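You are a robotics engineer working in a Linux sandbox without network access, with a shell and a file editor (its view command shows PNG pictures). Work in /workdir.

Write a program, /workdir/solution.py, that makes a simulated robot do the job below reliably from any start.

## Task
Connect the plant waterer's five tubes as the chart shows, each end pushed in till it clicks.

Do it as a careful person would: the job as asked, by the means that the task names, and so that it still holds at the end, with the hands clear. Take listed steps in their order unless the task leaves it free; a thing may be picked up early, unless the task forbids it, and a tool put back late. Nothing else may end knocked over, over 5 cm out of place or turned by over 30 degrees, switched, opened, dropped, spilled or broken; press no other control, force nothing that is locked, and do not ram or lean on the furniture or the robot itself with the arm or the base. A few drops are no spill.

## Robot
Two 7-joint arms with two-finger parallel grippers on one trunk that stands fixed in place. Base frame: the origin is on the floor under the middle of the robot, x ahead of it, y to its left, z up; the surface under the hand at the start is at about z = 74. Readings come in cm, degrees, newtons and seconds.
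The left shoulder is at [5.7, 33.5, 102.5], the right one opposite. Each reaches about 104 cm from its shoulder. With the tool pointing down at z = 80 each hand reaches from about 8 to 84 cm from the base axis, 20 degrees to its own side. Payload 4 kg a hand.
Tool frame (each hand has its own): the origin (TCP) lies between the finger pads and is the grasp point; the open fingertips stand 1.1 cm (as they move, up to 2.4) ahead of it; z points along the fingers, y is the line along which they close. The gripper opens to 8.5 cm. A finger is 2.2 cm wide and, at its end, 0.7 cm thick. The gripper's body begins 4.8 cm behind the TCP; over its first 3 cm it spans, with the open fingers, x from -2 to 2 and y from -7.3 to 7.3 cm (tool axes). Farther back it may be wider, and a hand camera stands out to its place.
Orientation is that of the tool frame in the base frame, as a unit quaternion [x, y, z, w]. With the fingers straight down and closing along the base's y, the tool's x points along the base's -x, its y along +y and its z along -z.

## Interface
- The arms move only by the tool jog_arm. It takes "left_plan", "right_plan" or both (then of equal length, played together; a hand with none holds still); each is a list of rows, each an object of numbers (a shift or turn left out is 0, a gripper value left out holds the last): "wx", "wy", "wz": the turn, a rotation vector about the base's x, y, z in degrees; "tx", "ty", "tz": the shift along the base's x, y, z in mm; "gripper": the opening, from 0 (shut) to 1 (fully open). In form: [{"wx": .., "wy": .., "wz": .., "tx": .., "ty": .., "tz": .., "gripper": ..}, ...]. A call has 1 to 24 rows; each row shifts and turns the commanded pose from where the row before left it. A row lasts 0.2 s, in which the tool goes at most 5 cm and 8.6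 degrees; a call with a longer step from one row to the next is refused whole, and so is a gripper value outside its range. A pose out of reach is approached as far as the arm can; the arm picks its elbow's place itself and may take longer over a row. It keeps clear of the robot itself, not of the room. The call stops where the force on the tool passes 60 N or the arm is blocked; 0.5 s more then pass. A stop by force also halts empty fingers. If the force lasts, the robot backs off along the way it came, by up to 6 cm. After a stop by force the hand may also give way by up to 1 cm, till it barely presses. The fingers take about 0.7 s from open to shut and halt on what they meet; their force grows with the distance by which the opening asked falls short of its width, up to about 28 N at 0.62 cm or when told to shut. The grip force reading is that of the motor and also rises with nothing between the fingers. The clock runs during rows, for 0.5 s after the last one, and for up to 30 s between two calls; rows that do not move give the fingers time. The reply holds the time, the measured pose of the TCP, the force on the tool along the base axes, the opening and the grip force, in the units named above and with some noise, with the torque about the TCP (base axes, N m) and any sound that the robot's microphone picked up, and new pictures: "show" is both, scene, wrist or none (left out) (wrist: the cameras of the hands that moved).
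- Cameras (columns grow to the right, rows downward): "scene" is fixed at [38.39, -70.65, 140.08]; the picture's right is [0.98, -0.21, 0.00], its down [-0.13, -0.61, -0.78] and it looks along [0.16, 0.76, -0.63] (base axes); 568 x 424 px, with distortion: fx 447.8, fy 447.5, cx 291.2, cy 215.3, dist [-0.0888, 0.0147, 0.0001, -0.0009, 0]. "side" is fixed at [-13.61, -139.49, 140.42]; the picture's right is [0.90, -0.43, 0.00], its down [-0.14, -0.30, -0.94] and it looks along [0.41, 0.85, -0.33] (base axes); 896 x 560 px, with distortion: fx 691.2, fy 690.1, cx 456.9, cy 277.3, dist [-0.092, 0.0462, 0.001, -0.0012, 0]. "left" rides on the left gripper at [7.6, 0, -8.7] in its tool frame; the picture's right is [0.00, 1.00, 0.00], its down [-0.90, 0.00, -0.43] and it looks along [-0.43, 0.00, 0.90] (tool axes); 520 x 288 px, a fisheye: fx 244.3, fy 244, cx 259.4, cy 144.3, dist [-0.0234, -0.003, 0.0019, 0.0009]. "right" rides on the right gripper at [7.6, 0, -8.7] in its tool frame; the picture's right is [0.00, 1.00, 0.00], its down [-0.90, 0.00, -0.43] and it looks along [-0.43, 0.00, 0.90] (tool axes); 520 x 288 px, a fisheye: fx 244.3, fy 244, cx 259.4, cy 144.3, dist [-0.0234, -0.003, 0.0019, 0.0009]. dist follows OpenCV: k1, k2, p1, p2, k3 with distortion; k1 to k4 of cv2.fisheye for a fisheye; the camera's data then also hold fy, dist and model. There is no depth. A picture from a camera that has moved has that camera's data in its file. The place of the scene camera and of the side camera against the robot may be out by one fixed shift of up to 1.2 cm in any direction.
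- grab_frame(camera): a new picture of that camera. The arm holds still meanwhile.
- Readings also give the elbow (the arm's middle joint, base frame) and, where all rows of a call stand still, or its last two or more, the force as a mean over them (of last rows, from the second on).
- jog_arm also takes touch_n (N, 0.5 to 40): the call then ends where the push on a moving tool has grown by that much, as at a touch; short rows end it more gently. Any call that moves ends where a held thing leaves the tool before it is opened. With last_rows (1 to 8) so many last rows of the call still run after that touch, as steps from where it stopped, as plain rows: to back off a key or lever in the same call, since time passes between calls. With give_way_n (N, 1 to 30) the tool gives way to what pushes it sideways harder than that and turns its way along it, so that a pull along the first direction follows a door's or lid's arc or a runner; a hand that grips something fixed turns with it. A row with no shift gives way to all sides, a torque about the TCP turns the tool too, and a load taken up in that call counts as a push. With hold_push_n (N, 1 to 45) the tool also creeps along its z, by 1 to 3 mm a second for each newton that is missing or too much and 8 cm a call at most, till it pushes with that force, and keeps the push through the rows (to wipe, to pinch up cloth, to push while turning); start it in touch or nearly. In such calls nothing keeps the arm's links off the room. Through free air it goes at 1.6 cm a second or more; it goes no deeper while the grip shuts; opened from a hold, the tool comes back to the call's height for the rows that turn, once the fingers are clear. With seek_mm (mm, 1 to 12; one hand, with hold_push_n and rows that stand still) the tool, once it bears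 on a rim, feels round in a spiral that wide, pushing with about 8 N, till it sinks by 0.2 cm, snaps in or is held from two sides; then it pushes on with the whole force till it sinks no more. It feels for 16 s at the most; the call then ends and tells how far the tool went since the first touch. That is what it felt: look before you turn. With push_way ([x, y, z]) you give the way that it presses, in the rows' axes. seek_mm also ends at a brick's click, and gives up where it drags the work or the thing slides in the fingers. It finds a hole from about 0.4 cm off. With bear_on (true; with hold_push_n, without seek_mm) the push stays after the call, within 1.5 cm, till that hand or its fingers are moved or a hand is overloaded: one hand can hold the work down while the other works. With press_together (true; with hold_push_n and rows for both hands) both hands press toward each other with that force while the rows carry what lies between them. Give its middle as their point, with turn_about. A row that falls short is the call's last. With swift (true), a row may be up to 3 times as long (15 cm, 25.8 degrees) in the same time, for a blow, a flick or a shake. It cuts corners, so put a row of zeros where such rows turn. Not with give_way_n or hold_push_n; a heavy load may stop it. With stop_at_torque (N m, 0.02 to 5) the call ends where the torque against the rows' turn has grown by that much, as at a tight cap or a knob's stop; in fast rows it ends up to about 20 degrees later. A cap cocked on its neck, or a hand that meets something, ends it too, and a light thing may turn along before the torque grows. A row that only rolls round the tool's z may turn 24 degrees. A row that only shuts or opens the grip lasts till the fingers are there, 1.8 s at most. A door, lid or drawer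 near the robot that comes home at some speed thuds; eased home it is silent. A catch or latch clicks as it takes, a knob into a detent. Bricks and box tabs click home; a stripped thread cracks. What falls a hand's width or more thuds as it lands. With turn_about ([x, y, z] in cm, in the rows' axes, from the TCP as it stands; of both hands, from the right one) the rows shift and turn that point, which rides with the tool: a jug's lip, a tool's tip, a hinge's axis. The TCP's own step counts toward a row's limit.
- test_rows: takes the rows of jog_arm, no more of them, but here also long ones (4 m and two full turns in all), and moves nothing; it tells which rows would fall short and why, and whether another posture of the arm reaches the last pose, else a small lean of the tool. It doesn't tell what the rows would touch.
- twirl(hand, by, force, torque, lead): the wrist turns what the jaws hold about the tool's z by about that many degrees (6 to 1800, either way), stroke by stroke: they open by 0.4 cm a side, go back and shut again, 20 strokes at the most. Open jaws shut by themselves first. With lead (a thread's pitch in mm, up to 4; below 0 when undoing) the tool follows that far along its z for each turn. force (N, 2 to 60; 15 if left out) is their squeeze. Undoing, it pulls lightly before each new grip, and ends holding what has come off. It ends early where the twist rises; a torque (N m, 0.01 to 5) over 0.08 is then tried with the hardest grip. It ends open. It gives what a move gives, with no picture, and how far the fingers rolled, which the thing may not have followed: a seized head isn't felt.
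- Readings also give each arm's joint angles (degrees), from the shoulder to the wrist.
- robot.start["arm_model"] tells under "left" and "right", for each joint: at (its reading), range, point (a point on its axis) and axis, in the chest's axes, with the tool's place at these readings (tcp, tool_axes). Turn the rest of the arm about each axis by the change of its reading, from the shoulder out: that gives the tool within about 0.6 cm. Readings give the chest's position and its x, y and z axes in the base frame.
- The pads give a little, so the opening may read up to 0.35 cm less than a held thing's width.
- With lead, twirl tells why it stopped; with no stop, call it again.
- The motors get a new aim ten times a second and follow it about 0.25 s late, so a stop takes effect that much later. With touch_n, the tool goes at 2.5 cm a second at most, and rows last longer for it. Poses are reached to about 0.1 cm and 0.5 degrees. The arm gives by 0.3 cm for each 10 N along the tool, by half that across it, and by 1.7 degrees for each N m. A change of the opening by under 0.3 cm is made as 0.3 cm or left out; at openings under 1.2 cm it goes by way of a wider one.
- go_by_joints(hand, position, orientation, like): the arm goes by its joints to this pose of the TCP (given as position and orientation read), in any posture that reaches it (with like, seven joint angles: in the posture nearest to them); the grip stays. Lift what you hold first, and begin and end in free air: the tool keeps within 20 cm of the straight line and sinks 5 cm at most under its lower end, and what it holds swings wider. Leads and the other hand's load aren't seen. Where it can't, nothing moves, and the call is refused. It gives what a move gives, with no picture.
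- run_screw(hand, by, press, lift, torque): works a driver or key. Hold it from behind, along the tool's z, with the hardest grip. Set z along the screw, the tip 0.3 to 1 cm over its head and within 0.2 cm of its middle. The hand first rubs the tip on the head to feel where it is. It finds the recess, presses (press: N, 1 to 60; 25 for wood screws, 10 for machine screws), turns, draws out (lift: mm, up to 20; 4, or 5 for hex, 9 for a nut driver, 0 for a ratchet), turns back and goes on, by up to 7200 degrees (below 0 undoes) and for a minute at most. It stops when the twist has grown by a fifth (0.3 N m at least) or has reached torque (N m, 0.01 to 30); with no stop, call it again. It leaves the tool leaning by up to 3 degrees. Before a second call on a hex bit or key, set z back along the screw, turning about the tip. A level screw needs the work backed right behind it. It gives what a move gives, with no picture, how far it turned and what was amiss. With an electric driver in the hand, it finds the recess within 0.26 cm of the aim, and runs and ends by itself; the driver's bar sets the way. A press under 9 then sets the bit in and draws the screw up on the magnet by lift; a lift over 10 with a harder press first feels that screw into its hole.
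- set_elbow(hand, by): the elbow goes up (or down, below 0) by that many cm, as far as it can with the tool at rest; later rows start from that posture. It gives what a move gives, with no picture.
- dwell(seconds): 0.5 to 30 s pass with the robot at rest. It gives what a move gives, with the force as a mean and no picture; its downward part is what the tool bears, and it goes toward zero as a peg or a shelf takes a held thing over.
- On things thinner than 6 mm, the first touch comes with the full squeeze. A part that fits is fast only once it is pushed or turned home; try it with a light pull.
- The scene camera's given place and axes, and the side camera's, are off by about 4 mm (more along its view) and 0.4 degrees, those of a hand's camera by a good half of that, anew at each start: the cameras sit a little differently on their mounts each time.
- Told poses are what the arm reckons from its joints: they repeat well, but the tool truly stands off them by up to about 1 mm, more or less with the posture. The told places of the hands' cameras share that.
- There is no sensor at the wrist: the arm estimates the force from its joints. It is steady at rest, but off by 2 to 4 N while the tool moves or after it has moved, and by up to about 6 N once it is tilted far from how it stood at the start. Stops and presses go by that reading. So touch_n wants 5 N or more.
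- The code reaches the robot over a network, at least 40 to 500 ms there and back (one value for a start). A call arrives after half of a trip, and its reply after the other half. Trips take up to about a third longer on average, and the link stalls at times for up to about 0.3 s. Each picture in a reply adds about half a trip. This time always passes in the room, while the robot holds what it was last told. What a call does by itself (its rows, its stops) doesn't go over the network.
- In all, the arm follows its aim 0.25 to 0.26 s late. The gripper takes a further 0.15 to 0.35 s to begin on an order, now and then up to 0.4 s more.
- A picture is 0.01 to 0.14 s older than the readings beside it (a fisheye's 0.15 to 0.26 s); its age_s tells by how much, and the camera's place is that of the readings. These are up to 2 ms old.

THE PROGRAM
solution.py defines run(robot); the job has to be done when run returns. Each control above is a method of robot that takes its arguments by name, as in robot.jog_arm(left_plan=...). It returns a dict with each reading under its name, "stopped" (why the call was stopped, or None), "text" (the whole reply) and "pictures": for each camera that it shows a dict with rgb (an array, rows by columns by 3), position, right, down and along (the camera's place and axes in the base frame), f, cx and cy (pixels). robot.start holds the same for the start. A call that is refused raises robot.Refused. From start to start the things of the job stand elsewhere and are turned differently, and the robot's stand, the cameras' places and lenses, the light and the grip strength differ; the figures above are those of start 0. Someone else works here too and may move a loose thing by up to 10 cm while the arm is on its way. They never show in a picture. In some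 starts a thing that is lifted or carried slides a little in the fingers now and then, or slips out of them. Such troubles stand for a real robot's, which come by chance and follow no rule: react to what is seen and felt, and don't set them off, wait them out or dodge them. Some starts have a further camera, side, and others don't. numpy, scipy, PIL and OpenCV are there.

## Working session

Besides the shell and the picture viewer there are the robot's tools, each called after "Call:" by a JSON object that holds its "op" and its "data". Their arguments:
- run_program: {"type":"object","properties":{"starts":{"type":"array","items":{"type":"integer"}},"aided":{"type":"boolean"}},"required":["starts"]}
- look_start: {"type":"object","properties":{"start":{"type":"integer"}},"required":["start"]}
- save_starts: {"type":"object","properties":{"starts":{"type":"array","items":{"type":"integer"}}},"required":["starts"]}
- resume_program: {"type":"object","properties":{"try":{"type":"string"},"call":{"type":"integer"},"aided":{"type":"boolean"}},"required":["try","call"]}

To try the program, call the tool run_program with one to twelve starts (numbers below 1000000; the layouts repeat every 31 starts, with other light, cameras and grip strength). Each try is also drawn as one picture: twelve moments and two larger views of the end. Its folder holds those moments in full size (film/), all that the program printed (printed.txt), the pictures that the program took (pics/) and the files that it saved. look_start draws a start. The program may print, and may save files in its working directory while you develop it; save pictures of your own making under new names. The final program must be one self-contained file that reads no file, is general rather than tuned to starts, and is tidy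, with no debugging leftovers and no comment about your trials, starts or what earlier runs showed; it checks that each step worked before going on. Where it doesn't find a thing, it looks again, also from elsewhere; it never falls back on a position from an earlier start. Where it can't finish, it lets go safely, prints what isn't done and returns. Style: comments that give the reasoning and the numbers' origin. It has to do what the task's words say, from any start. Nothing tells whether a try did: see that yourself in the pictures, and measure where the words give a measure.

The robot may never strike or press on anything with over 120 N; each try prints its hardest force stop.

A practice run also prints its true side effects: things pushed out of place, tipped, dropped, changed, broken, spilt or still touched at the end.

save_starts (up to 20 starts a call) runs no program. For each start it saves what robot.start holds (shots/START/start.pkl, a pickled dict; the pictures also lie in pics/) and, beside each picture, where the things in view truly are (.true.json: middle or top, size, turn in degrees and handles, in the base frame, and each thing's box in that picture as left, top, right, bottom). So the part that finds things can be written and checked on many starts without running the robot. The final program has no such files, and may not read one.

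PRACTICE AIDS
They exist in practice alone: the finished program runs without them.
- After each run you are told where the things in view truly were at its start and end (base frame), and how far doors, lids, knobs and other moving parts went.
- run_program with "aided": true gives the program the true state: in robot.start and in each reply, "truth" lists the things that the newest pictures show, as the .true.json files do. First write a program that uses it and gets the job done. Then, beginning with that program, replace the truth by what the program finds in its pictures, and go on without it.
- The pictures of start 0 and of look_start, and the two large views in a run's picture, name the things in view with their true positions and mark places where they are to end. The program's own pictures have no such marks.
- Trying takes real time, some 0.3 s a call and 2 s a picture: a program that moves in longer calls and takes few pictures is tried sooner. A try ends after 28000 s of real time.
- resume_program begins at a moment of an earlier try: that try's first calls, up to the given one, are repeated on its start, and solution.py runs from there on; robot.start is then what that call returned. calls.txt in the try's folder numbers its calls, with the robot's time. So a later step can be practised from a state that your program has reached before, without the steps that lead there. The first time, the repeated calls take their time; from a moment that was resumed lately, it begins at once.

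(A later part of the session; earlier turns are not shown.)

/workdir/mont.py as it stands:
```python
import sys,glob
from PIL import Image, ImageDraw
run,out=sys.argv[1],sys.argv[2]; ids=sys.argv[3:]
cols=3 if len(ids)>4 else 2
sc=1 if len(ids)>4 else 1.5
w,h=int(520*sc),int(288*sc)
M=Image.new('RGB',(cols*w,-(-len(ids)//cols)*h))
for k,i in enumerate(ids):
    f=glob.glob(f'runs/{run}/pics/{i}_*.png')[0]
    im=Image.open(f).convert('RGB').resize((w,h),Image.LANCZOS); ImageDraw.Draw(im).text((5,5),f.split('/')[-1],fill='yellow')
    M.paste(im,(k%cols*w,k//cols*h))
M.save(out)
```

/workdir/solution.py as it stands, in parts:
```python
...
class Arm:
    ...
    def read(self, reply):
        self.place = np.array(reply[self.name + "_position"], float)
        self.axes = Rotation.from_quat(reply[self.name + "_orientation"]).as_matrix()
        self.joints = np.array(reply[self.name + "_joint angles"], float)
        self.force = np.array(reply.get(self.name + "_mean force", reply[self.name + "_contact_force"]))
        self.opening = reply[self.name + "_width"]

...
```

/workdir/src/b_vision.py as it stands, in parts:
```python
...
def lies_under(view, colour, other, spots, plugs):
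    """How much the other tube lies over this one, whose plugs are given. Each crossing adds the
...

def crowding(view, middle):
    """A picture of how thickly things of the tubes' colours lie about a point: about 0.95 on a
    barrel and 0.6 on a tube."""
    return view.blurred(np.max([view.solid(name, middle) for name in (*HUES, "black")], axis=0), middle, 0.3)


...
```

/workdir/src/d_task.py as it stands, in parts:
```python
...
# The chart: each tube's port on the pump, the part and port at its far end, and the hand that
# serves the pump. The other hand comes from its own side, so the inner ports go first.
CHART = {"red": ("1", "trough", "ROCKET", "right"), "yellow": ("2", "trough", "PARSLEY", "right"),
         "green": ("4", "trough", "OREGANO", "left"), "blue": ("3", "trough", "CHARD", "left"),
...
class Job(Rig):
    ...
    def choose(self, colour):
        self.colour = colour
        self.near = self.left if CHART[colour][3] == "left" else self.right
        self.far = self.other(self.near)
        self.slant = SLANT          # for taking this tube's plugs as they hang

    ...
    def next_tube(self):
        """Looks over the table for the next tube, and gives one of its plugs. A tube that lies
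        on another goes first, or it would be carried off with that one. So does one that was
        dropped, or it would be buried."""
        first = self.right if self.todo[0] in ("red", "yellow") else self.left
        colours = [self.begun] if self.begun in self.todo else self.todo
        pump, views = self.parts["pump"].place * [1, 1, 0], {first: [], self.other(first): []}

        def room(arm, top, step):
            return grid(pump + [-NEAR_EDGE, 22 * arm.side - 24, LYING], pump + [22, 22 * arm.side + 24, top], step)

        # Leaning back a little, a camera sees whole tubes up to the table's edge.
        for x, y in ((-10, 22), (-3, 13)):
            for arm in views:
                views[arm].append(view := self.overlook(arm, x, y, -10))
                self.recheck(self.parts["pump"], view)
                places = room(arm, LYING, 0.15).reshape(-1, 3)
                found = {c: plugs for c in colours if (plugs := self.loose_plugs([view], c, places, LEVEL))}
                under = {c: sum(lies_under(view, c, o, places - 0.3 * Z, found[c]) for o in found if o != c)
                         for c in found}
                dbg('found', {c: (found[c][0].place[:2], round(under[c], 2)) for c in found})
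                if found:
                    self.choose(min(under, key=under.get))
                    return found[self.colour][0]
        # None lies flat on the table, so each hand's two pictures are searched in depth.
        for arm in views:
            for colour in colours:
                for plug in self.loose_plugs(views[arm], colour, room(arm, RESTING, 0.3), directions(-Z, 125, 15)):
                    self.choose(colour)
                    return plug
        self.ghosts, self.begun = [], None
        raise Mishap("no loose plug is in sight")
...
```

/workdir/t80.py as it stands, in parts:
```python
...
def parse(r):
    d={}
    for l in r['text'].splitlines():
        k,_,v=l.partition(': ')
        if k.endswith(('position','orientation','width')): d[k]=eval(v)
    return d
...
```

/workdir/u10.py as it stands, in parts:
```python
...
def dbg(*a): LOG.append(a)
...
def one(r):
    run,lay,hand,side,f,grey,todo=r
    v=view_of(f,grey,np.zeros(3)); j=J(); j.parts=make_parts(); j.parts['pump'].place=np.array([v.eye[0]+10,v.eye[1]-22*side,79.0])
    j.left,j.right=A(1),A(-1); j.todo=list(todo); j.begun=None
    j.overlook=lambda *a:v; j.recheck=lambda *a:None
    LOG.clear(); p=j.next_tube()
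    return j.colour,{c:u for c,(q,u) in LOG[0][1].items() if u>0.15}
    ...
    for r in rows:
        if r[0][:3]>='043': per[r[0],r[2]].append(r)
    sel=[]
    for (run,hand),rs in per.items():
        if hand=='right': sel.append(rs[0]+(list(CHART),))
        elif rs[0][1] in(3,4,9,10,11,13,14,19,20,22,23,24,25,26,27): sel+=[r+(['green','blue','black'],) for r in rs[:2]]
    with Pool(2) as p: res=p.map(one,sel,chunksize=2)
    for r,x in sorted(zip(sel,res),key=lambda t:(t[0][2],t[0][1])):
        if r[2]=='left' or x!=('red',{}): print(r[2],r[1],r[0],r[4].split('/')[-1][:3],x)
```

View /workdir/runs/049_start195324/film.png

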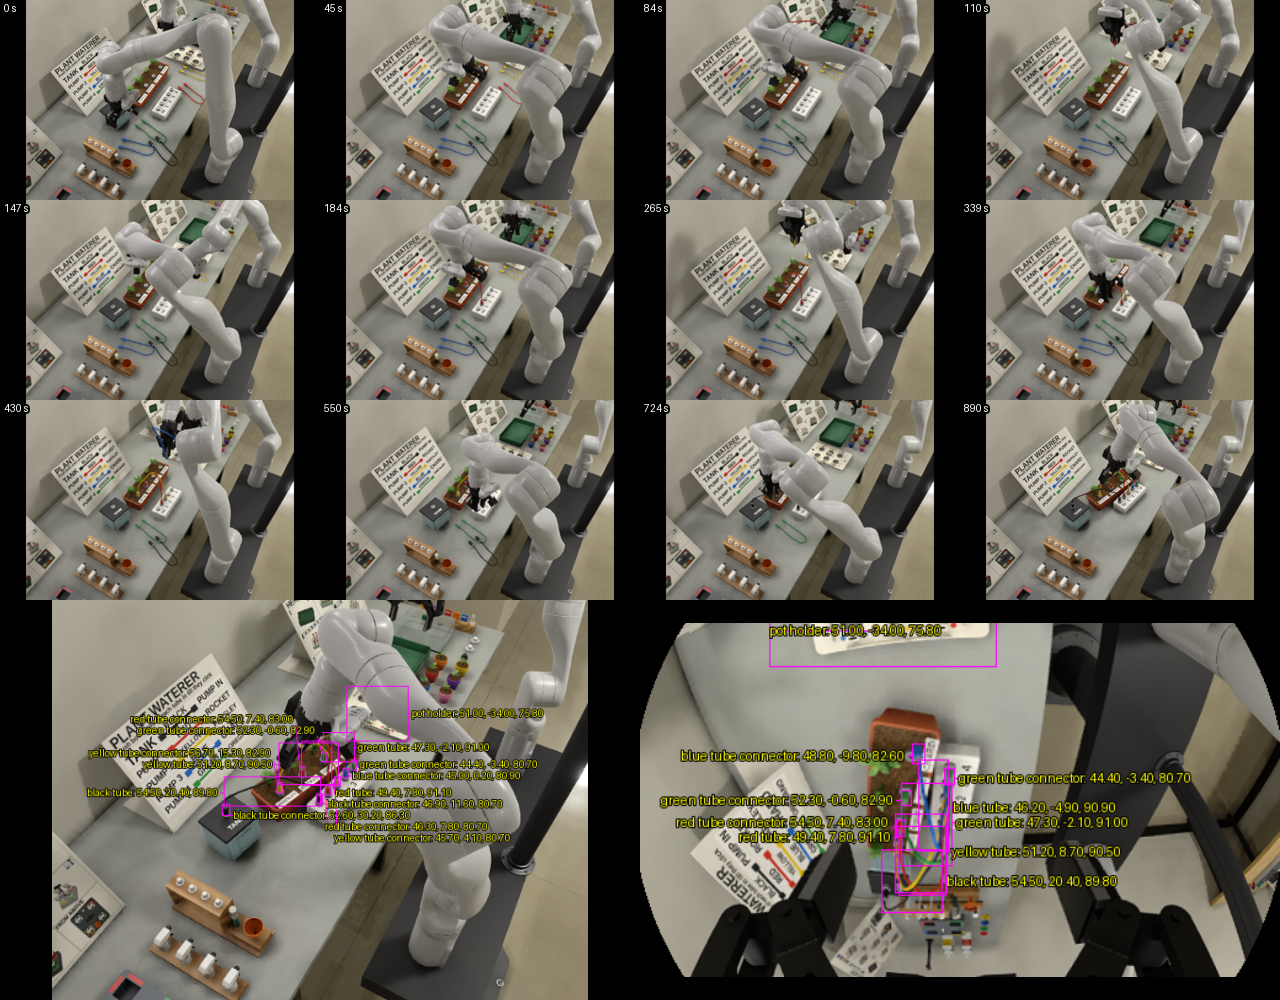

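```bash
cd /workdir && python3 mont.py 049_start195324 /tmp/m1.png 401 405 408 410 411 427
```

```text
(no output)
```

View /tmp/m1.png

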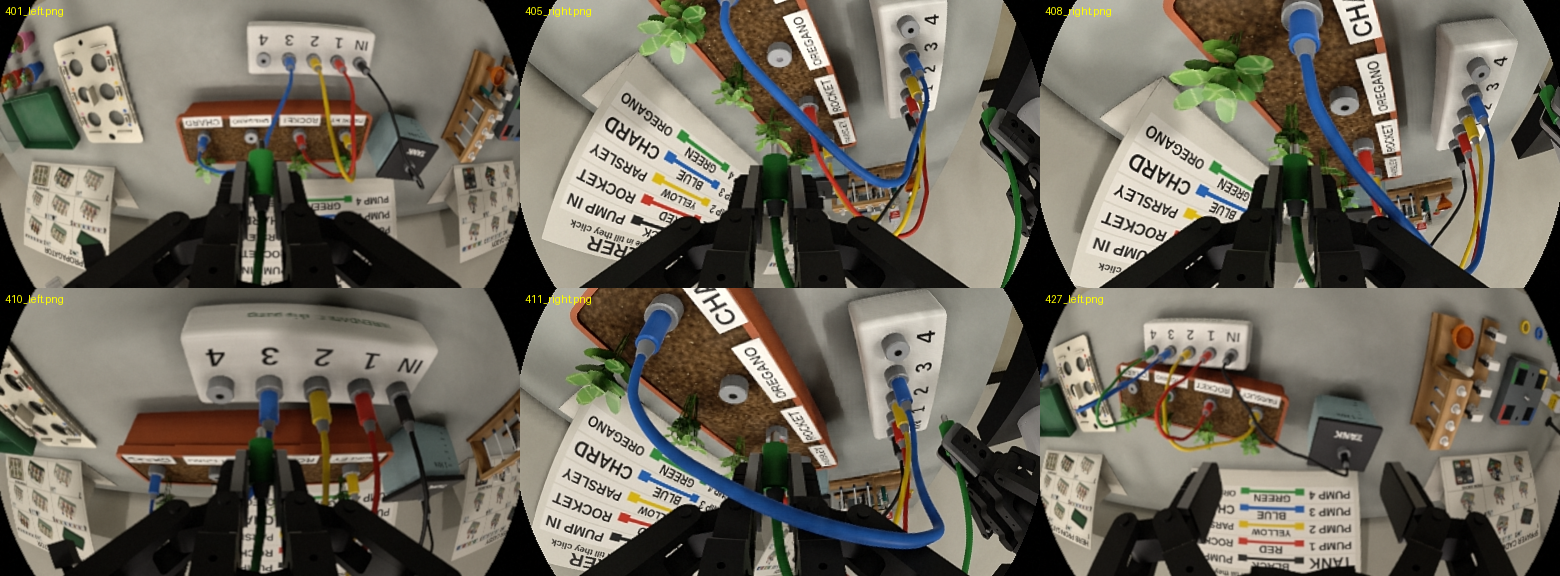

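```bash
cd /workdir && python3 - <<'E'
p='src/b_vision.py'; s=open(p).read()
def rep(a,b):
    global s
    assert s.count(a)==1,a
    s=s.replace(a,b)
rep('''def crowding(view, middle):
''','''def first_free(view, plugs, spots):
    """The first tube of those whose plugs are given by colour, or else one that has to come off it.
    Of two woven tubes, the one that is on top at clearly more crossings counts as the upper."""
    colour = next(iter(plugs))
    for _ in plugs:
        above = {other: lies_under(view, colour, other, spots, plugs[colour])
                 - lies_under(view, other, colour, spots, plugs[other]) for other in plugs if other != colour}
        if max(above.values(), default=0) < 0.15:
            break
        colour = max(above, key=above.get)
    return colour


def crowding(view, middle):
''')
open(p,'w').write(s)
p='src/d_task.py'; s=open(p).read()
rep('''                under = {c: sum(lies_under(view, c, o, places - 0.3 * Z, found[c]) for o in found if o != c)
                         for c in found}
                dbg('found', {c: (found[c][0].place[:2], round(under[c], 2)) for c in found})
                if found:
                    self.choose(min(under, key=under.get))
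''','''                dbg('found', {c: (found[c][0].place[:2], 0) for c in found})
                if found:
                    self.choose(first_free(view, found, places - 0.3 * Z))
''')
rep('''A tube that lies
        on another goes first, or it would be carried off with that one. So does one that was
        dropped, or it would be buried."""''','''A tube that lies
        on that one goes before it, or it would be carried off with it. So does one that was
        dropped, or it would be buried."""''')
rep('''# serves the pump. The other hand comes from its own side, so the inner ports go first.
''','''# serves the pump. The other hand comes from its own side and could catch on a tube that arches to
# an outer port of the trough, so the inner ports go first.
''')
open(p,'w').write(s)
E
python3 final.py && python3 -m py_compile solution.py
sed -i "s/if r\[0\]\[:3\]>='043'/if r[0][:3]>='045'/; s/if hand=='right': sel.append(rs\[0\]+(list(CHART),))/if hand=='right': sel+=[rs[0]+(list(CHART),)]*(rs[0][1] in(1,19,25,4))/; s/in(3,4,9,10,11,13,14,19,20,22,23,24,25,26,27)/in(9,10,19,23,24,25,27)/; s/if r\[2\]=='left' or x!=('red',{}): print/print/" u10.py; time python3 u10.py
```

```text
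unused in port_outline {'_view'}
unused def run
1503 lines
left 9 045_start558009 191 ('green', {})
left 9 045_start558009 271 ('black', {})
left 10 047_start496196 191 ('green', {})
left 10 047_start496196 272 ('black', {})
left 19 045_start310019 192 ('blue', {})
left 19 045_start310019 273 ('black', {})
left 23 045_start279023 189 ('black', {})
left 23 045_start279023 270 ('black', {})
left 24 045_start403024 189 ('black', {})
left 24 045_start403024 270 ('black', {})
left 24 047_start713303 189 ('black', {})
left 24 047_start713303 272 ('black', {})
left 25 045_start434025 192 ('green', {})
left 25 045_start434025 273 ('green', {})
left 27 045_start651027 192 ('green', {})
left 27 045_start651027 273 ('blue', {})
left 27 047_start806337 189 ('green', {})
left 27 047_start806337 270 ('blue', {})
right 19 045_start310019 016 ('red', {})
right 25 045_start434025 017 ('red', {})
real	0m21.873s
user	0m40.949s
sys	0m0.892s
```

```bash
cd /workdir && cp solution.py old/final_050.py && cp -r src old/src_050 && diff old/final_049.py solution.py | head -60
```

```text
422a423,435
> def first_free(view, plugs, spots):
>     """The first tube of those whose plugs are given by colour, or else one that has to come off it.
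>     Of two woven tubes, the one that is on top at clearly more crossings counts as the upper."""
>     colour = next(iter(plugs))
>     for _ in plugs:
>         above = {other: lies_under(view, colour, other, spots, plugs[colour])
>                  - lies_under(view, other, colour, spots, plugs[other]) for other in plugs if other != colour}
>         if max(above.values(), default=0) < 0.15:
>             break
>         colour = max(above, key=above.get)
>     return colour
> 
> 
855c868,869
< # serves the pump. The other hand comes from its own side, so the inner ports go first.
---
> # serves the pump. The other hand comes from its own side and could catch on a tube that arches to
> # an outer port of the trough, so the inner ports go first.
1047c1061
<         on another goes first, or it would be carried off with that one. So does one that was
---
>         on that one goes before it, or it would be carried off with it. So does one that was
1063,1064d1076
<                 under = {c: sum(lies_under(view, c, o, places - 0.3 * Z, found[c]) for o in found if o != c)
<                          for c in found}
1066c1078
<                     self.choose(min(under, key=under.get))
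---
>                     self.choose(first_free(view, found, places - 0.3 * Z))
```

Call:
{"op": "run_program", "data": {"starts": [195324,105424,145723,257319,331710,406125,530124,610709,700604,787423,917627]}}

```text
start 195324: the program ran to its end; ended at 855 s after 385 calls; force stops 0; side effects: none; picture: runs/050_start195324/film.png
truly, at the start (base frame, cm): blue tube middle [42.1, 38.4, 74.4]; blue tube connector middle [50.7, 42.6, 74.7], turned -76.0 degrees; blue tube connector middle [51.8, 38.3, 74.7], turned -76.0 degrees; black tube middle [29.7, 35.2, 74.4]; black tube connector middle [39.3, 33.7, 74.7], turned -112.0 degrees; black tube connector middle [37.6, 29.7, 74.7], turned -112.0 degrees; green tube middle [40.3, 28.2, 74.4]; green tube connector middle [50.0, 28.4, 74.7], turned -102.0 degrees; green tube connector middle [49.1, 24.1, 74.7], turned -102.0 degrees; red tube middle [33.4, -4.6, 74.4]; red tube connector middle [43.0, -5.9, 74.7], turned -111.0 degrees; red tube connector middle [41.4, -10.0, 74.7], turned -111.0 degrees; yellow tube middle [38.8, -20.5, 74.4]; yellow tube connector middle [48.3, -18.6, 74.7], turned -92.0 degrees; yellow tube connector middle [48.2, -23.0, 74.7], turned -92.0 degrees; dip tube middle [50.2, 50.5, 79.9], turned 90.0 degrees
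truly, at the end (base frame, cm): blue tube middle [51.1, -1.7, 89.9]; blue tube connector middle [58.2, -9.2, 82.9], turned 128.0 degrees; blue tube connector middle [45.1, 4.8, 80.8], turned 118.0 degrees; black tube middle [53.6, 22.3, 90.6]; black tube connector middle [62.6, 30.1, 86.4], turned -122.0 degrees; black tube connector middle [45.1, 16.3, 80.7], turned -77.0 degrees; green tube middle [51.5, 0.9, 90.7]; green tube connector middle [45.1, 1.1, 80.8], turned -35.0 degrees; green tube connector middle [58.0, -1.0, 82.9], turned -4.0 degrees; red tube middle [50.7, 10.1, 90.7]; red tube connector middle [57.8, 7.2, 82.9], turned -173.0 degrees; red tube connector middle [45.1, 12.5, 80.7], turned -146.0 degrees; yellow tube middle [51.4, 10.9, 90.6]; yellow tube connector middle [45.1, 8.7, 80.7], turned 64.0 degrees; yellow tube connector middle [57.6, 15.4, 82.9], turned 42.0 degrees; pot holder middle [51.0, -34.0, 75.8], turned 0.0 degrees
All five tubes are connected; each end clicked.

start 105424: the program ran to its end; ended at 931 s after 389 calls; force stops 0; side effects: none; picture: runs/050_start105424/film.png
truly, at the start (base frame, cm): blue tube middle [42.1, 38.4, 74.4]; blue tube connector middle [50.7, 42.6, 74.7], turned -76.0 degrees; blue tube connector middle [51.8, 38.3, 74.7], turned -76.0 degrees; black tube middle [29.7, 35.2, 74.4]; black tube connector middle [39.3, 33.7, 74.7], turned -112.0 degrees; black tube connector middle [37.6, 29.7, 74.7], turned -112.0 degrees; green tube middle [40.3, 28.2, 74.4]; green tube connector middle [50.0, 28.4, 74.7], turned -102.0 degrees; green tube connector middle [49.1, 24.1, 74.7], turned -102.0 degrees; red tube middle [33.4, -4.6, 74.4]; red tube connector middle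 [43.0, -5.9, 74.7], turned -111.0 degrees; red tube connector middle [41.4, -10.0, 74.7], turned -111.0 degrees; yellow tube middle [38.8, -20.5, 74.4]; yellow tube connector middle [48.3, -18.6, 74.7], turned -92.0 degrees; yellow tube connector middle [48.2, -23.0, 74.7], turned -92.0 degrees; dip tube middle [50.2, 50.5, 79.9], turned 90.0 degrees
truly, at the end (base frame, cm): blue tube middle [51.1, -1.8, 89.9]; blue tube connector middle [58.2, -9.1, 82.9], turned 129.0 degrees; blue tube connector middle [45.1, 4.9, 80.7], turned 115.0 degrees; black tube middle [53.7, 22.2, 90.6]; black tube connector middle [62.7, 30.1, 86.4], turned -120.0 degrees; black tube connector middle [45.1, 16.3, 80.7], turned -76.0 degrees; green tube middle [51.4, 0.6, 90.7]; green tube connector middle [45.1, 1.1, 80.7], turned -32.0 degrees; green tube connector middle [58.0, -1.0, 82.9], turned -5.0 degrees; red tube middle [50.9, 10.2, 90.7]; red tube connector middle [57.9, 7.3, 82.9], turned -173.0 degrees; red tube connector middle [45.1, 12.5, 80.7], turned -147.0 degrees; yellow tube middle [51.4, 11.0, 90.6]; yellow tube connector middle [45.1, 8.7, 80.7], turned 64.0 degrees; yellow tube connector middle [57.7, 15.4, 82.9], turned 39.0 degrees; sealed water tank middle [62.2, 30.3, 79.6], turned -100.0 degrees
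All five tubes are connected; each end clicked.

start 145723: the program ran to its end; ended at 794 s after 383 calls; force stops 0; side effects: none; picture: runs/050_start145723/film.png
truly, at the start (base frame, cm): blue tube middle [32.2, 31.5, 74.2]; blue tube connector middle [40.4, 36.5, 74.7], turned -72.0 degrees; blue tube connector middle [41.8, 32.3, 74.7], turned -72.0 degrees; black tube middle [35.0, 20.0, 74.4]; black tube connector middle [44.1, 22.9, 74.7], turned -87.0 degrees; black tube connector middle [44.6, 18.6, 74.7], turned -86.0 degrees; green tube middle [43.1, 23.6, 74.4]; green tube connector middle [52.6, 21.6, 74.7], turned -115.0 degrees; green tube connector middle [50.7, 17.6, 74.7], turned -115.0 degrees; red tube middle [41.3, -12.7, 74.4]; red tube connector middle [50.7, -10.3, 74.7], turned -89.0 degrees; red tube connector middle [50.8, -14.7, 74.7], turned -89.0 degrees; yellow tube middle [37.7, -19.5, 74.4]; yellow tube connector middle [47.3, -18.6, 74.7], turned -98.0 degrees; yellow tube connector middle [46.7, -22.9, 74.7], turned -97.0 degrees; dip tube middle [55.2, 45.5, 79.9], turned 90.0 degrees
truly, at the end (base frame, cm): blue tube middle [57.0, -5.6, 90.4]; blue tube connector middle [62.0, -12.6, 82.9], turned 129.0 degrees; blue tube connector middle [51.0, -0.9, 80.7], turned 125.0 degrees; black tube middle [57.3, 17.8, 90.4]; black tube connector middle [65.2, 26.8, 86.3], turned -117.0 degrees; black tube connector middle [49.6, 10.5, 80.7], turned -63.0 degrees; green tube middle [55.9, -5.2, 90.9]; green tube connector middle [51.5, -4.6, 80.7], turned -28.0 degrees; green tube connector middle [62.2, -4.5, 83.0], turned -5.0 degrees; red tube middle [55.8, 5.3, 90.8]; red tube connector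 middle [62.6, 3.7, 82.9], turned 179.0 degrees; red tube connector middle [50.1, 6.7, 80.8], turned -141.0 degrees; yellow tube middle [57.0, 6.2, 90.5]; yellow tube connector middle [50.5, 2.9, 80.8], turned 72.0 degrees; yellow tube connector middle [62.9, 11.9, 82.9], turned 35.0 degrees; dip tube middle [55.2, 45.5, 79.9], turned 90.0 degrees
All five tubes are connected; each end clicked.

start 257319: the program ran to its end; ended at 899 s after 393 calls; force stops 0; side effects: none; picture: runs/050_start257319/film.png
truly, at the start (base frame, cm): blue tube middle [32.7, 32.3, 74.8]; blue tube connector middle [40.5, 37.5, 74.7], turned -65.0 degrees; blue tube connector middle [42.4, 33.4, 74.7], turned -65.0 degrees; black tube middle [24.7, 29.7, 74.4]; black tube connector middle [34.3, 28.8, 74.7], turned -109.0 degrees; black tube connector middle [32.9, 24.6, 74.7], turned -109.0 degrees; green tube middle [36.2, 27.0, 74.4]; green tube connector middle [45.2, 23.3, 74.7], turned -126.0 degrees; green tube connector middle [42.6, 19.8, 74.7], turned -126.0 degrees; red tube middle [23.2, -17.0, 74.5]; red tube connector middle [30.1, -10.2, 74.8], turned -58.0 degrees; red tube connector middle [32.2, -13.7, 74.7], turned -57.0 degrees; yellow tube middle [25.6, -17.0, 74.6]; yellow tube connector middle [34.8, -20.2, 74.7], turned -122.0 degrees; yellow tube connector middle [32.4, -23.7, 74.7], turned -121.0 degrees; dip tube middle [45.2, 45.5, 79.9], turned 90.0 degrees
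truly, at the end (base frame, cm): blue tube middle [47.3, -6.8, 89.6]; blue tube connector middle [53.0, -14.6, 83.0], turned 117.0 degrees; blue tube connector middle [42.7, -0.9, 80.7], turned 112.0 degrees; black tube middle [49.1, 16.7, 91.0]; black tube connector middle [56.4, 24.9, 86.3], turned -116.0 degrees; black tube connector middle [42.1, 10.5, 80.7], turned -63.0 degrees; green tube middle [47.3, -5.1, 90.9]; green tube connector middle [52.9, -6.5, 82.9], turned 139.0 degrees; green tube connector middle [42.9, -4.7, 80.7], turned 118.0 degrees; red tube middle [46.7, 4.6, 90.8]; red tube connector middle [52.7, 1.8, 82.9], turned -177.0 degrees; red tube connector middle [42.3, 6.6, 80.7], turned -147.0 degrees; yellow tube middle [47.3, 5.7, 90.9]; yellow tube connector middle [52.6, 9.9, 82.9], turned -169.0 degrees; yellow tube connector middle [42.5, 2.9, 80.7], turned -139.0 degrees; dip tube middle [45.2, 45.5, 79.9], turned 90.0 degrees
All five tubes are connected; each end clicked.

start 331710: the program ran to its end; ended at 889 s after 389 calls; force stops 0; side effects: none; picture: runs/050_start331710/film.png
truly, at the start (base frame, cm): blue tube middle [23.8, 19.4, 74.3]; blue tube connector middle [33.2, 21.6, 74.7], turned -90.0 degrees; blue tube connector middle [33.2, 17.3, 74.7], turned -90.0 degrees; black tube middle [33.1, 19.5, 74.7]; black tube connector middle [42.7, 19.7, 74.7], turned -103.0 degrees; black tube connector middle [41.7, 15.4, 74.7], turned -103.0 degrees; green tube middle [30.7, 12.1, 74.4]; green tube connector middle [40.3, 11.4, 74.7], turned -108.0 degrees; green tube connector middle [39.0, 7.2, 74.7], turned -108.0 degrees; red tube middle [26.5, -23.3, 74.4]; red tube connector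 middle [36.1, -22.2, 74.7], turned -96.0 degrees; red tube connector middle [35.6, -26.6, 74.7], turned -97.0 degrees; yellow tube middle [28.2, -30.6, 74.4]; yellow tube connector middle [37.8, -32.3, 74.7], turned -114.0 degrees; yellow tube connector middle [35.9, -36.3, 74.7], turned -113.0 degrees; herb trough middle [54.4, -11.1, 79.6], turned -86.0 degrees
truly, at the end (base frame, cm): blue tube middle [47.8, -16.1, 90.1]; blue tube connector middle [53.6, -23.4, 82.9], turned 138.0 degrees; blue tube connector middle [41.0, -10.8, 80.7], turned 124.0 degrees; black tube middle [46.6, 7.9, 90.5]; black tube connector middle [39.3, 0.5, 80.7], turned 81.0 degrees; black tube connector middle [53.4, 17.9, 86.3], turned 33.0 degrees; green tube middle [46.2, -15.5, 90.9]; green tube connector middle [41.5, -14.6, 80.7], turned -24.0 degrees; green tube connector middle [53.0, -15.3, 82.9], turned -1.0 degrees; red tube middle [45.3, -5.2, 90.7]; red tube connector middle [52.4, -7.1, 83.0], turned -172.0 degrees; red tube connector middle [39.8, -3.4, 80.8], turned -137.0 degrees; yellow tube middle [46.3, -4.2, 90.6]; yellow tube connector middle [40.4, -7.1, 80.7], turned 72.0 degrees; yellow tube connector middle [51.9, 1.1, 82.9], turned 40.0 degrees; dip tube middle [45.2, 35.5, 79.9], turned 90.0 degrees
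All five tubes are connected; each end clicked.

start 406125: the program ran to its end; ended at 797 s after 399 calls; force stops 0; side effects: none; picture: runs/050_start406125/film.png
truly, at the start (base frame, cm): blue tube middle [33.4, 32.6, 74.4]; blue tube connector middle [42.1, 36.6, 74.7], turned -79.0 degrees; blue tube connector middle [43.0, 32.3, 74.7], turned -79.0 degrees; black tube middle [39.4, 27.0, 74.4]; black tube connector middle [48.9, 29.2, 74.7], turned -90.0 degrees; black tube connector middle [48.9, 24.8, 74.7], turned -90.0 degrees; green tube middle [29.2, 23.9, 74.4]; green tube connector middle [38.6, 22.9, 74.8], turned -111.0 degrees; green tube connector middle [37.3, 18.1, 74.7], turned -114.0 degrees; red tube middle [39.2, -18.9, 74.8]; red tube connector middle [46.9, -13.6, 74.7], turned 133.0 degrees; red tube connector middle [47.7, -15.9, 74.8], turned 102.0 degrees; yellow tube middle [35.0, -20.1, 74.6]; yellow tube connector middle [44.3, -21.5, 74.7], turned -111.0 degrees; yellow tube connector middle [43.6, -24.3, 74.7], turned -104.0 degrees; dip tube middle [50.2, 45.5, 79.9], turned 90.0 degrees
truly, at the end (base frame, cm): blue tube middle [51.8, -7.2, 90.2]; blue tube connector middle [58.0, -14.4, 82.9], turned 136.0 degrees; blue tube connector middle [46.7, -0.8, 80.7], turned 119.0 degrees; black tube middle [53.3, 18.2, 90.5]; black tube connector middle [46.2, 10.7, 80.7], turned 74.0 degrees; black tube connector middle [59.9, 28.1, 86.3], turned 31.0 degrees; green tube middle [52.2, -4.8, 90.9]; green tube connector middle [46.9, -4.5, 80.7], turned -31.0 degrees; green tube connector middle [57.9, -6.3, 82.9], turned -11.0 degrees; red tube middle [51.3, 4.5, 90.8]; red tube connector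 middle [46.4, 6.9, 80.7], turned 34.0 degrees; red tube connector middle [57.7, 2.0, 82.9], turned -1.0 degrees; yellow tube middle [52.1, 5.5, 90.7]; yellow tube connector middle [46.6, 3.1, 80.7], turned 68.0 degrees; yellow tube connector middle [57.6, 10.1, 82.9], turned 43.0 degrees; dip tube middle [50.2, 45.5, 79.9], turned 90.0 degrees
red tube: a port isn't where it should be
All five tubes are connected; each end clicked.

start 530124: the program ran to its end; ended at 880 s after 385 calls; force stops 0; side effects: none; picture: runs/050_start530124/film.png
truly, at the start (base frame, cm): blue tube middle [42.1, 38.4, 74.4]; blue tube connector middle [50.7, 42.6, 74.7], turned -76.0 degrees; blue tube connector middle [51.8, 38.3, 74.7], turned -76.0 degrees; black tube middle [29.7, 35.2, 74.4]; black tube connector middle [39.3, 33.7, 74.7], turned -112.0 degrees; black tube connector middle [37.6, 29.7, 74.7], turned -112.0 degrees; green tube middle [40.3, 28.2, 74.4]; green tube connector middle [50.0, 28.4, 74.7], turned -102.0 degrees; green tube connector middle [49.1, 24.1, 74.7], turned -102.0 degrees; red tube middle [33.4, -4.6, 74.4]; red tube connector middle [43.0, -5.9, 74.7], turned -111.0 degrees; red tube connector middle [41.4, -10.0, 74.7], turned -111.0 degrees; yellow tube middle [38.8, -20.5, 74.4]; yellow tube connector middle [48.3, -18.6, 74.7], turned -92.0 degrees; yellow tube connector middle [48.2, -23.0, 74.7], turned -92.0 degrees; dip tube middle [53.8, 50.5, 79.9], turned 90.0 degrees
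truly, at the end (base frame, cm): blue tube middle [51.1, -1.7, 89.9]; blue tube connector middle [58.1, -9.2, 82.9], turned 129.0 degrees; blue tube connector middle [45.1, 4.9, 80.7], turned 116.0 degrees; black tube middle [53.7, 22.4, 90.5]; black tube connector middle [62.6, 30.2, 86.3], turned -126.0 degrees; black tube connector middle [45.1, 16.3, 80.7], turned -79.0 degrees; green tube middle [51.5, 0.7, 90.7]; green tube connector middle [45.2, 1.1, 80.7], turned -33.0 degrees; green tube connector middle [58.0, -1.0, 82.9], turned -3.0 degrees; red tube middle [50.8, 10.3, 90.7]; red tube connector middle [57.8, 7.2, 82.9], turned -176.0 degrees; red tube connector middle [45.1, 12.5, 80.7], turned -146.0 degrees; yellow tube middle [51.2, 11.2, 90.7]; yellow tube connector middle [45.1, 8.7, 80.7], turned 65.0 degrees; yellow tube connector middle [57.7, 15.4, 82.9], turned 40.0 degrees; sealed water tank middle [62.2, 30.3, 79.6], turned -100.0 degrees
All five tubes are connected; each end clicked.

start 610709: the program ran to its end; ended at 1035 s after 389 calls; force stops 0; side effects: none; picture: runs/050_start610709/film.png
truly, at the start (base frame, cm): blue tube middle [33.7, 39.9, 74.3]; blue tube connector middle [42.7, 36.5, 74.7], turned -123.0 degrees; blue tube connector middle [40.3, 32.9, 74.7], turned -124.0 degrees; black tube middle [31.8, 27.1, 73.7]; black tube connector middle [42.0, 27.6, 74.8], turned 106.0 degrees; black tube connector middle [37.8, 35.1, 75.7], turned 125.0 degrees; green tube middle [42.3, 19.3, 74.4]; green tube connector middle [51.9, 21.0, 74.7], turned -92.0 degrees; green tube connector middle [51.5, 16.7, 74.7], turned -93.0 degrees; red tube middle [39.9, -13.3, 74.4]; red tube connector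 middle [49.1, -10.4, 74.7], turned -86.0 degrees; red tube connector middle [49.4, -14.8, 74.7], turned -86.0 degrees; yellow tube middle [41.9, -20.9, 74.4]; yellow tube connector middle [51.6, -20.1, 74.7], turned -98.0 degrees; yellow tube connector middle [50.9, -24.4, 74.7], turned -98.0 degrees; dip tube middle [55.2, 45.5, 79.9], turned 90.0 degrees
truly, at the end (base frame, cm): blue tube middle [57.8, -7.2, 90.3]; blue tube connector middle [61.6, -15.0, 82.9], turned 134.0 degrees; blue tube connector middle [52.9, -1.3, 80.7], turned 117.0 degrees; black tube middle [59.7, 16.4, 91.0]; black tube connector middle [68.0, 24.1, 86.3], turned -149.0 degrees; black tube connector middle [52.5, 10.1, 80.7], turned -114.0 degrees; green tube middle [56.4, -6.1, 91.0]; green tube connector middle [53.0, -5.1, 80.7], turned -34.0 degrees; green tube connector middle [61.9, -6.8, 82.9], turned -7.0 degrees; red tube middle [56.5, 4.0, 90.9]; red tube connector middle [62.2, 1.4, 82.9], turned 180.0 degrees; red tube connector middle [52.6, 6.2, 80.7], turned -149.0 degrees; yellow tube middle [57.7, 4.9, 90.8]; yellow tube connector middle [52.8, 2.5, 80.7], turned 66.0 degrees; yellow tube connector middle [62.5, 9.6, 82.9], turned 39.0 degrees; dip tube middle [55.2, 45.5, 79.9], turned 90.0 degrees
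All five tubes are connected; each end clicked.

start 700604: the program ran to its end; ended at 859 s after 384 calls; force stops 0; side effects: none; picture: runs/050_start700604/film.png
truly, at the start (base frame, cm): blue tube middle [46.2, 33.1, 74.5]; blue tube connector middle [54.5, 38.1, 74.7], turned -71.0 degrees; blue tube connector middle [55.8, 34.0, 74.7], turned -71.0 degrees; black tube middle [42.2, 28.2, 74.4]; black tube connector middle [51.6, 31.2, 74.7], turned -85.0 degrees; black tube connector middle [51.6, 25.5, 74.7], turned -92.0 degrees; green tube middle [36.5, 17.9, 74.4]; green tube connector middle [45.8, 20.7, 74.7], turned -86.0 degrees; green tube connector middle [46.1, 16.3, 74.7], turned -86.0 degrees; red tube middle [38.4, -15.4, 74.4]; red tube connector middle [45.7, -9.3, 74.7], turned -64.0 degrees; red tube connector middle [47.5, -12.3, 74.7], turned -58.0 degrees; yellow tube middle [38.2, -24.5, 74.6]; yellow tube connector middle [46.8, -21.0, 74.7], turned 119.0 degrees; yellow tube connector middle [47.2, -25.0, 74.8], turned 78.0 degrees; dip tube middle [55.2, 45.5, 79.9], turned 90.0 degrees
truly, at the end (base frame, cm): blue tube middle [59.2, -5.5, 90.2]; blue tube connector middle [63.7, -13.1, 82.9], turned 145.0 degrees; blue tube connector middle [53.5, -0.1, 80.7], turned 119.0 degrees; black tube middle [60.4, 16.9, 90.9]; black tube connector middle [52.7, 11.3, 80.7], turned 73.0 degrees; black tube connector middle [68.0, 25.2, 86.3], turned 31.0 degrees; green tube middle [57.6, -4.4, 91.0]; green tube connector middle [53.7, -3.8, 80.7], turned -31.0 degrees; green tube connector middle [63.3, -4.9, 82.9], turned -1.0 degrees; red tube middle [57.0, 5.6, 90.9]; red tube connector middle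 [62.9, 3.3, 83.0], turned -176.0 degrees; red tube connector middle [52.9, 7.5, 80.7], turned -144.0 degrees; yellow tube middle [57.8, 6.4, 90.8]; yellow tube connector middle [53.2, 3.8, 80.7], turned 41.0 degrees; yellow tube connector middle [62.6, 11.4, 82.9], turned 2.0 degrees; dip tube middle [55.2, 45.5, 79.9], turned 90.0 degrees
All five tubes are connected; each end clicked.

start 787423: the program ran to its end; ended at 843 s after 383 calls; force stops 0; side effects: none; picture: runs/050_start787423/film.png
truly, at the start (base frame, cm): blue tube middle [32.2, 31.5, 74.2]; blue tube connector middle [40.4, 36.5, 74.7], turned -72.0 degrees; blue tube connector middle [41.8, 32.3, 74.7], turned -72.0 degrees; black tube middle [34.9, 20.1, 74.4]; black tube connector middle [44.1, 22.9, 74.7], turned -87.0 degrees; black tube connector middle [44.6, 18.7, 74.7], turned -86.0 degrees; green tube middle [43.1, 23.6, 74.4]; green tube connector middle [52.6, 21.7, 74.7], turned -115.0 degrees; green tube connector middle [50.7, 17.7, 74.7], turned -115.0 degrees; red tube middle [41.3, -12.7, 74.4]; red tube connector middle [50.7, -10.2, 74.7], turned -89.0 degrees; red tube connector middle [50.8, -14.6, 74.7], turned -89.0 degrees; yellow tube middle [37.7, -19.5, 74.4]; yellow tube connector middle [47.3, -18.5, 74.7], turned -98.0 degrees; yellow tube connector middle [46.7, -22.9, 74.7], turned -97.0 degrees; dip tube middle [55.2, 45.5, 79.9], turned 90.0 degrees
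truly, at the end (base frame, cm): blue tube middle [57.1, -5.6, 90.3]; blue tube connector middle [62.1, -12.6, 82.9], turned 132.0 degrees; blue tube connector middle [51.0, -0.8, 80.7], turned 122.0 degrees; black tube middle [57.3, 17.8, 90.4]; black tube connector middle [65.2, 26.8, 86.3], turned -118.0 degrees; black tube connector middle [49.6, 10.5, 80.7], turned -65.0 degrees; green tube middle [55.9, -5.1, 90.9]; green tube connector middle [51.4, -4.6, 80.7], turned -27.0 degrees; green tube connector middle [62.4, -4.4, 82.9], turned -7.0 degrees; red tube middle [56.0, 5.1, 90.8]; red tube connector middle [62.7, 3.8, 82.9], turned -179.0 degrees; red tube connector middle [50.1, 6.7, 80.7], turned -142.0 degrees; yellow tube middle [55.8, 7.5, 90.5]; yellow tube connector middle [63.0, 12.0, 82.9], turned -179.0 degrees; yellow tube connector middle [50.5, 3.0, 80.7], turned -140.0 degrees; dip tube middle [55.2, 45.5, 79.9], turned 90.0 degrees
All five tubes are connected; each end clicked.

start 917627: the program ran to its end; ended at 884 s after 388 calls; force stops 0; side effects: none; picture: runs/050_start917627/film.png
truly, at the start (base frame, cm): blue tube middle [28.4, 28.8, 74.5]; blue tube connector middle [37.6, 31.8, 74.7], turned -84.0 degrees; blue tube connector middle [37.8, 27.6, 74.7], turned -85.0 degrees; black tube middle [35.5, 27.5, 74.4]; black tube connector middle [44.9, 30.1, 74.7], turned -88.0 degrees; black tube connector middle [45.0, 25.7, 74.7], turned -88.0 degrees; green tube middle [39.5, 18.5, 74.4]; green tube connector middle [48.9, 20.7, 74.7], turned -90.0 degrees; green tube connector middle [48.9, 16.3, 74.7], turned -90.0 degrees; red tube middle [38.3, -15.9, 74.4]; red tube connector middle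 [46.1, -10.2, 74.7], turned -68.0 degrees; red tube connector middle [47.8, -14.3, 74.7], turned -67.0 degrees; yellow tube middle [31.5, -28.0, 74.4]; yellow tube connector middle [39.2, -22.2, 74.7], turned -66.0 degrees; yellow tube connector middle [41.0, -26.2, 74.7], turned -66.0 degrees; drip pump middle [43.6, 3.3, 76.8], turned -86.0 degrees
truly, at the end (base frame, cm): blue tube middle [51.5, -5.5, 90.2]; blue tube connector middle [57.0, -12.6, 82.9], turned 140.0 degrees; blue tube connector middle [44.9, -0.5, 80.7], turned 123.0 degrees; black tube middle [52.4, 18.0, 90.3]; black tube connector middle [43.8, 10.9, 80.8], turned 69.0 degrees; black tube connector middle [60.1, 27.5, 86.3], turned 31.0 degrees; green tube middle [50.3, -4.9, 90.8]; green tube connector middle [45.3, -4.3, 80.7], turned -28.0 degrees; green tube connector middle [57.4, -4.4, 82.9], turned -7.0 degrees; red tube middle [50.2, 5.7, 90.7]; red tube connector middle [57.7, 3.8, 83.0], turned 177.0 degrees; red tube connector middle [44.1, 7.0, 80.7], turned -145.0 degrees; yellow tube middle [51.5, 6.5, 90.3]; yellow tube connector middle [44.5, 3.3, 80.7], turned 71.0 degrees; yellow tube connector middle [58.2, 12.0, 82.9], turned 40.0 degrees; dip tube middle [50.2, 45.5, 79.9], turned 90.0 degrees
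All five tubes are connected; each end clicked.
```

```bash
cd /workdir && cmp solution.py old/final_050.py && echo same && python3 -c "import ast;ast.parse(open('solution.py').read());print('parses')" && wc -l solution.py
```

```text
same
parses
1503 solution.py
```

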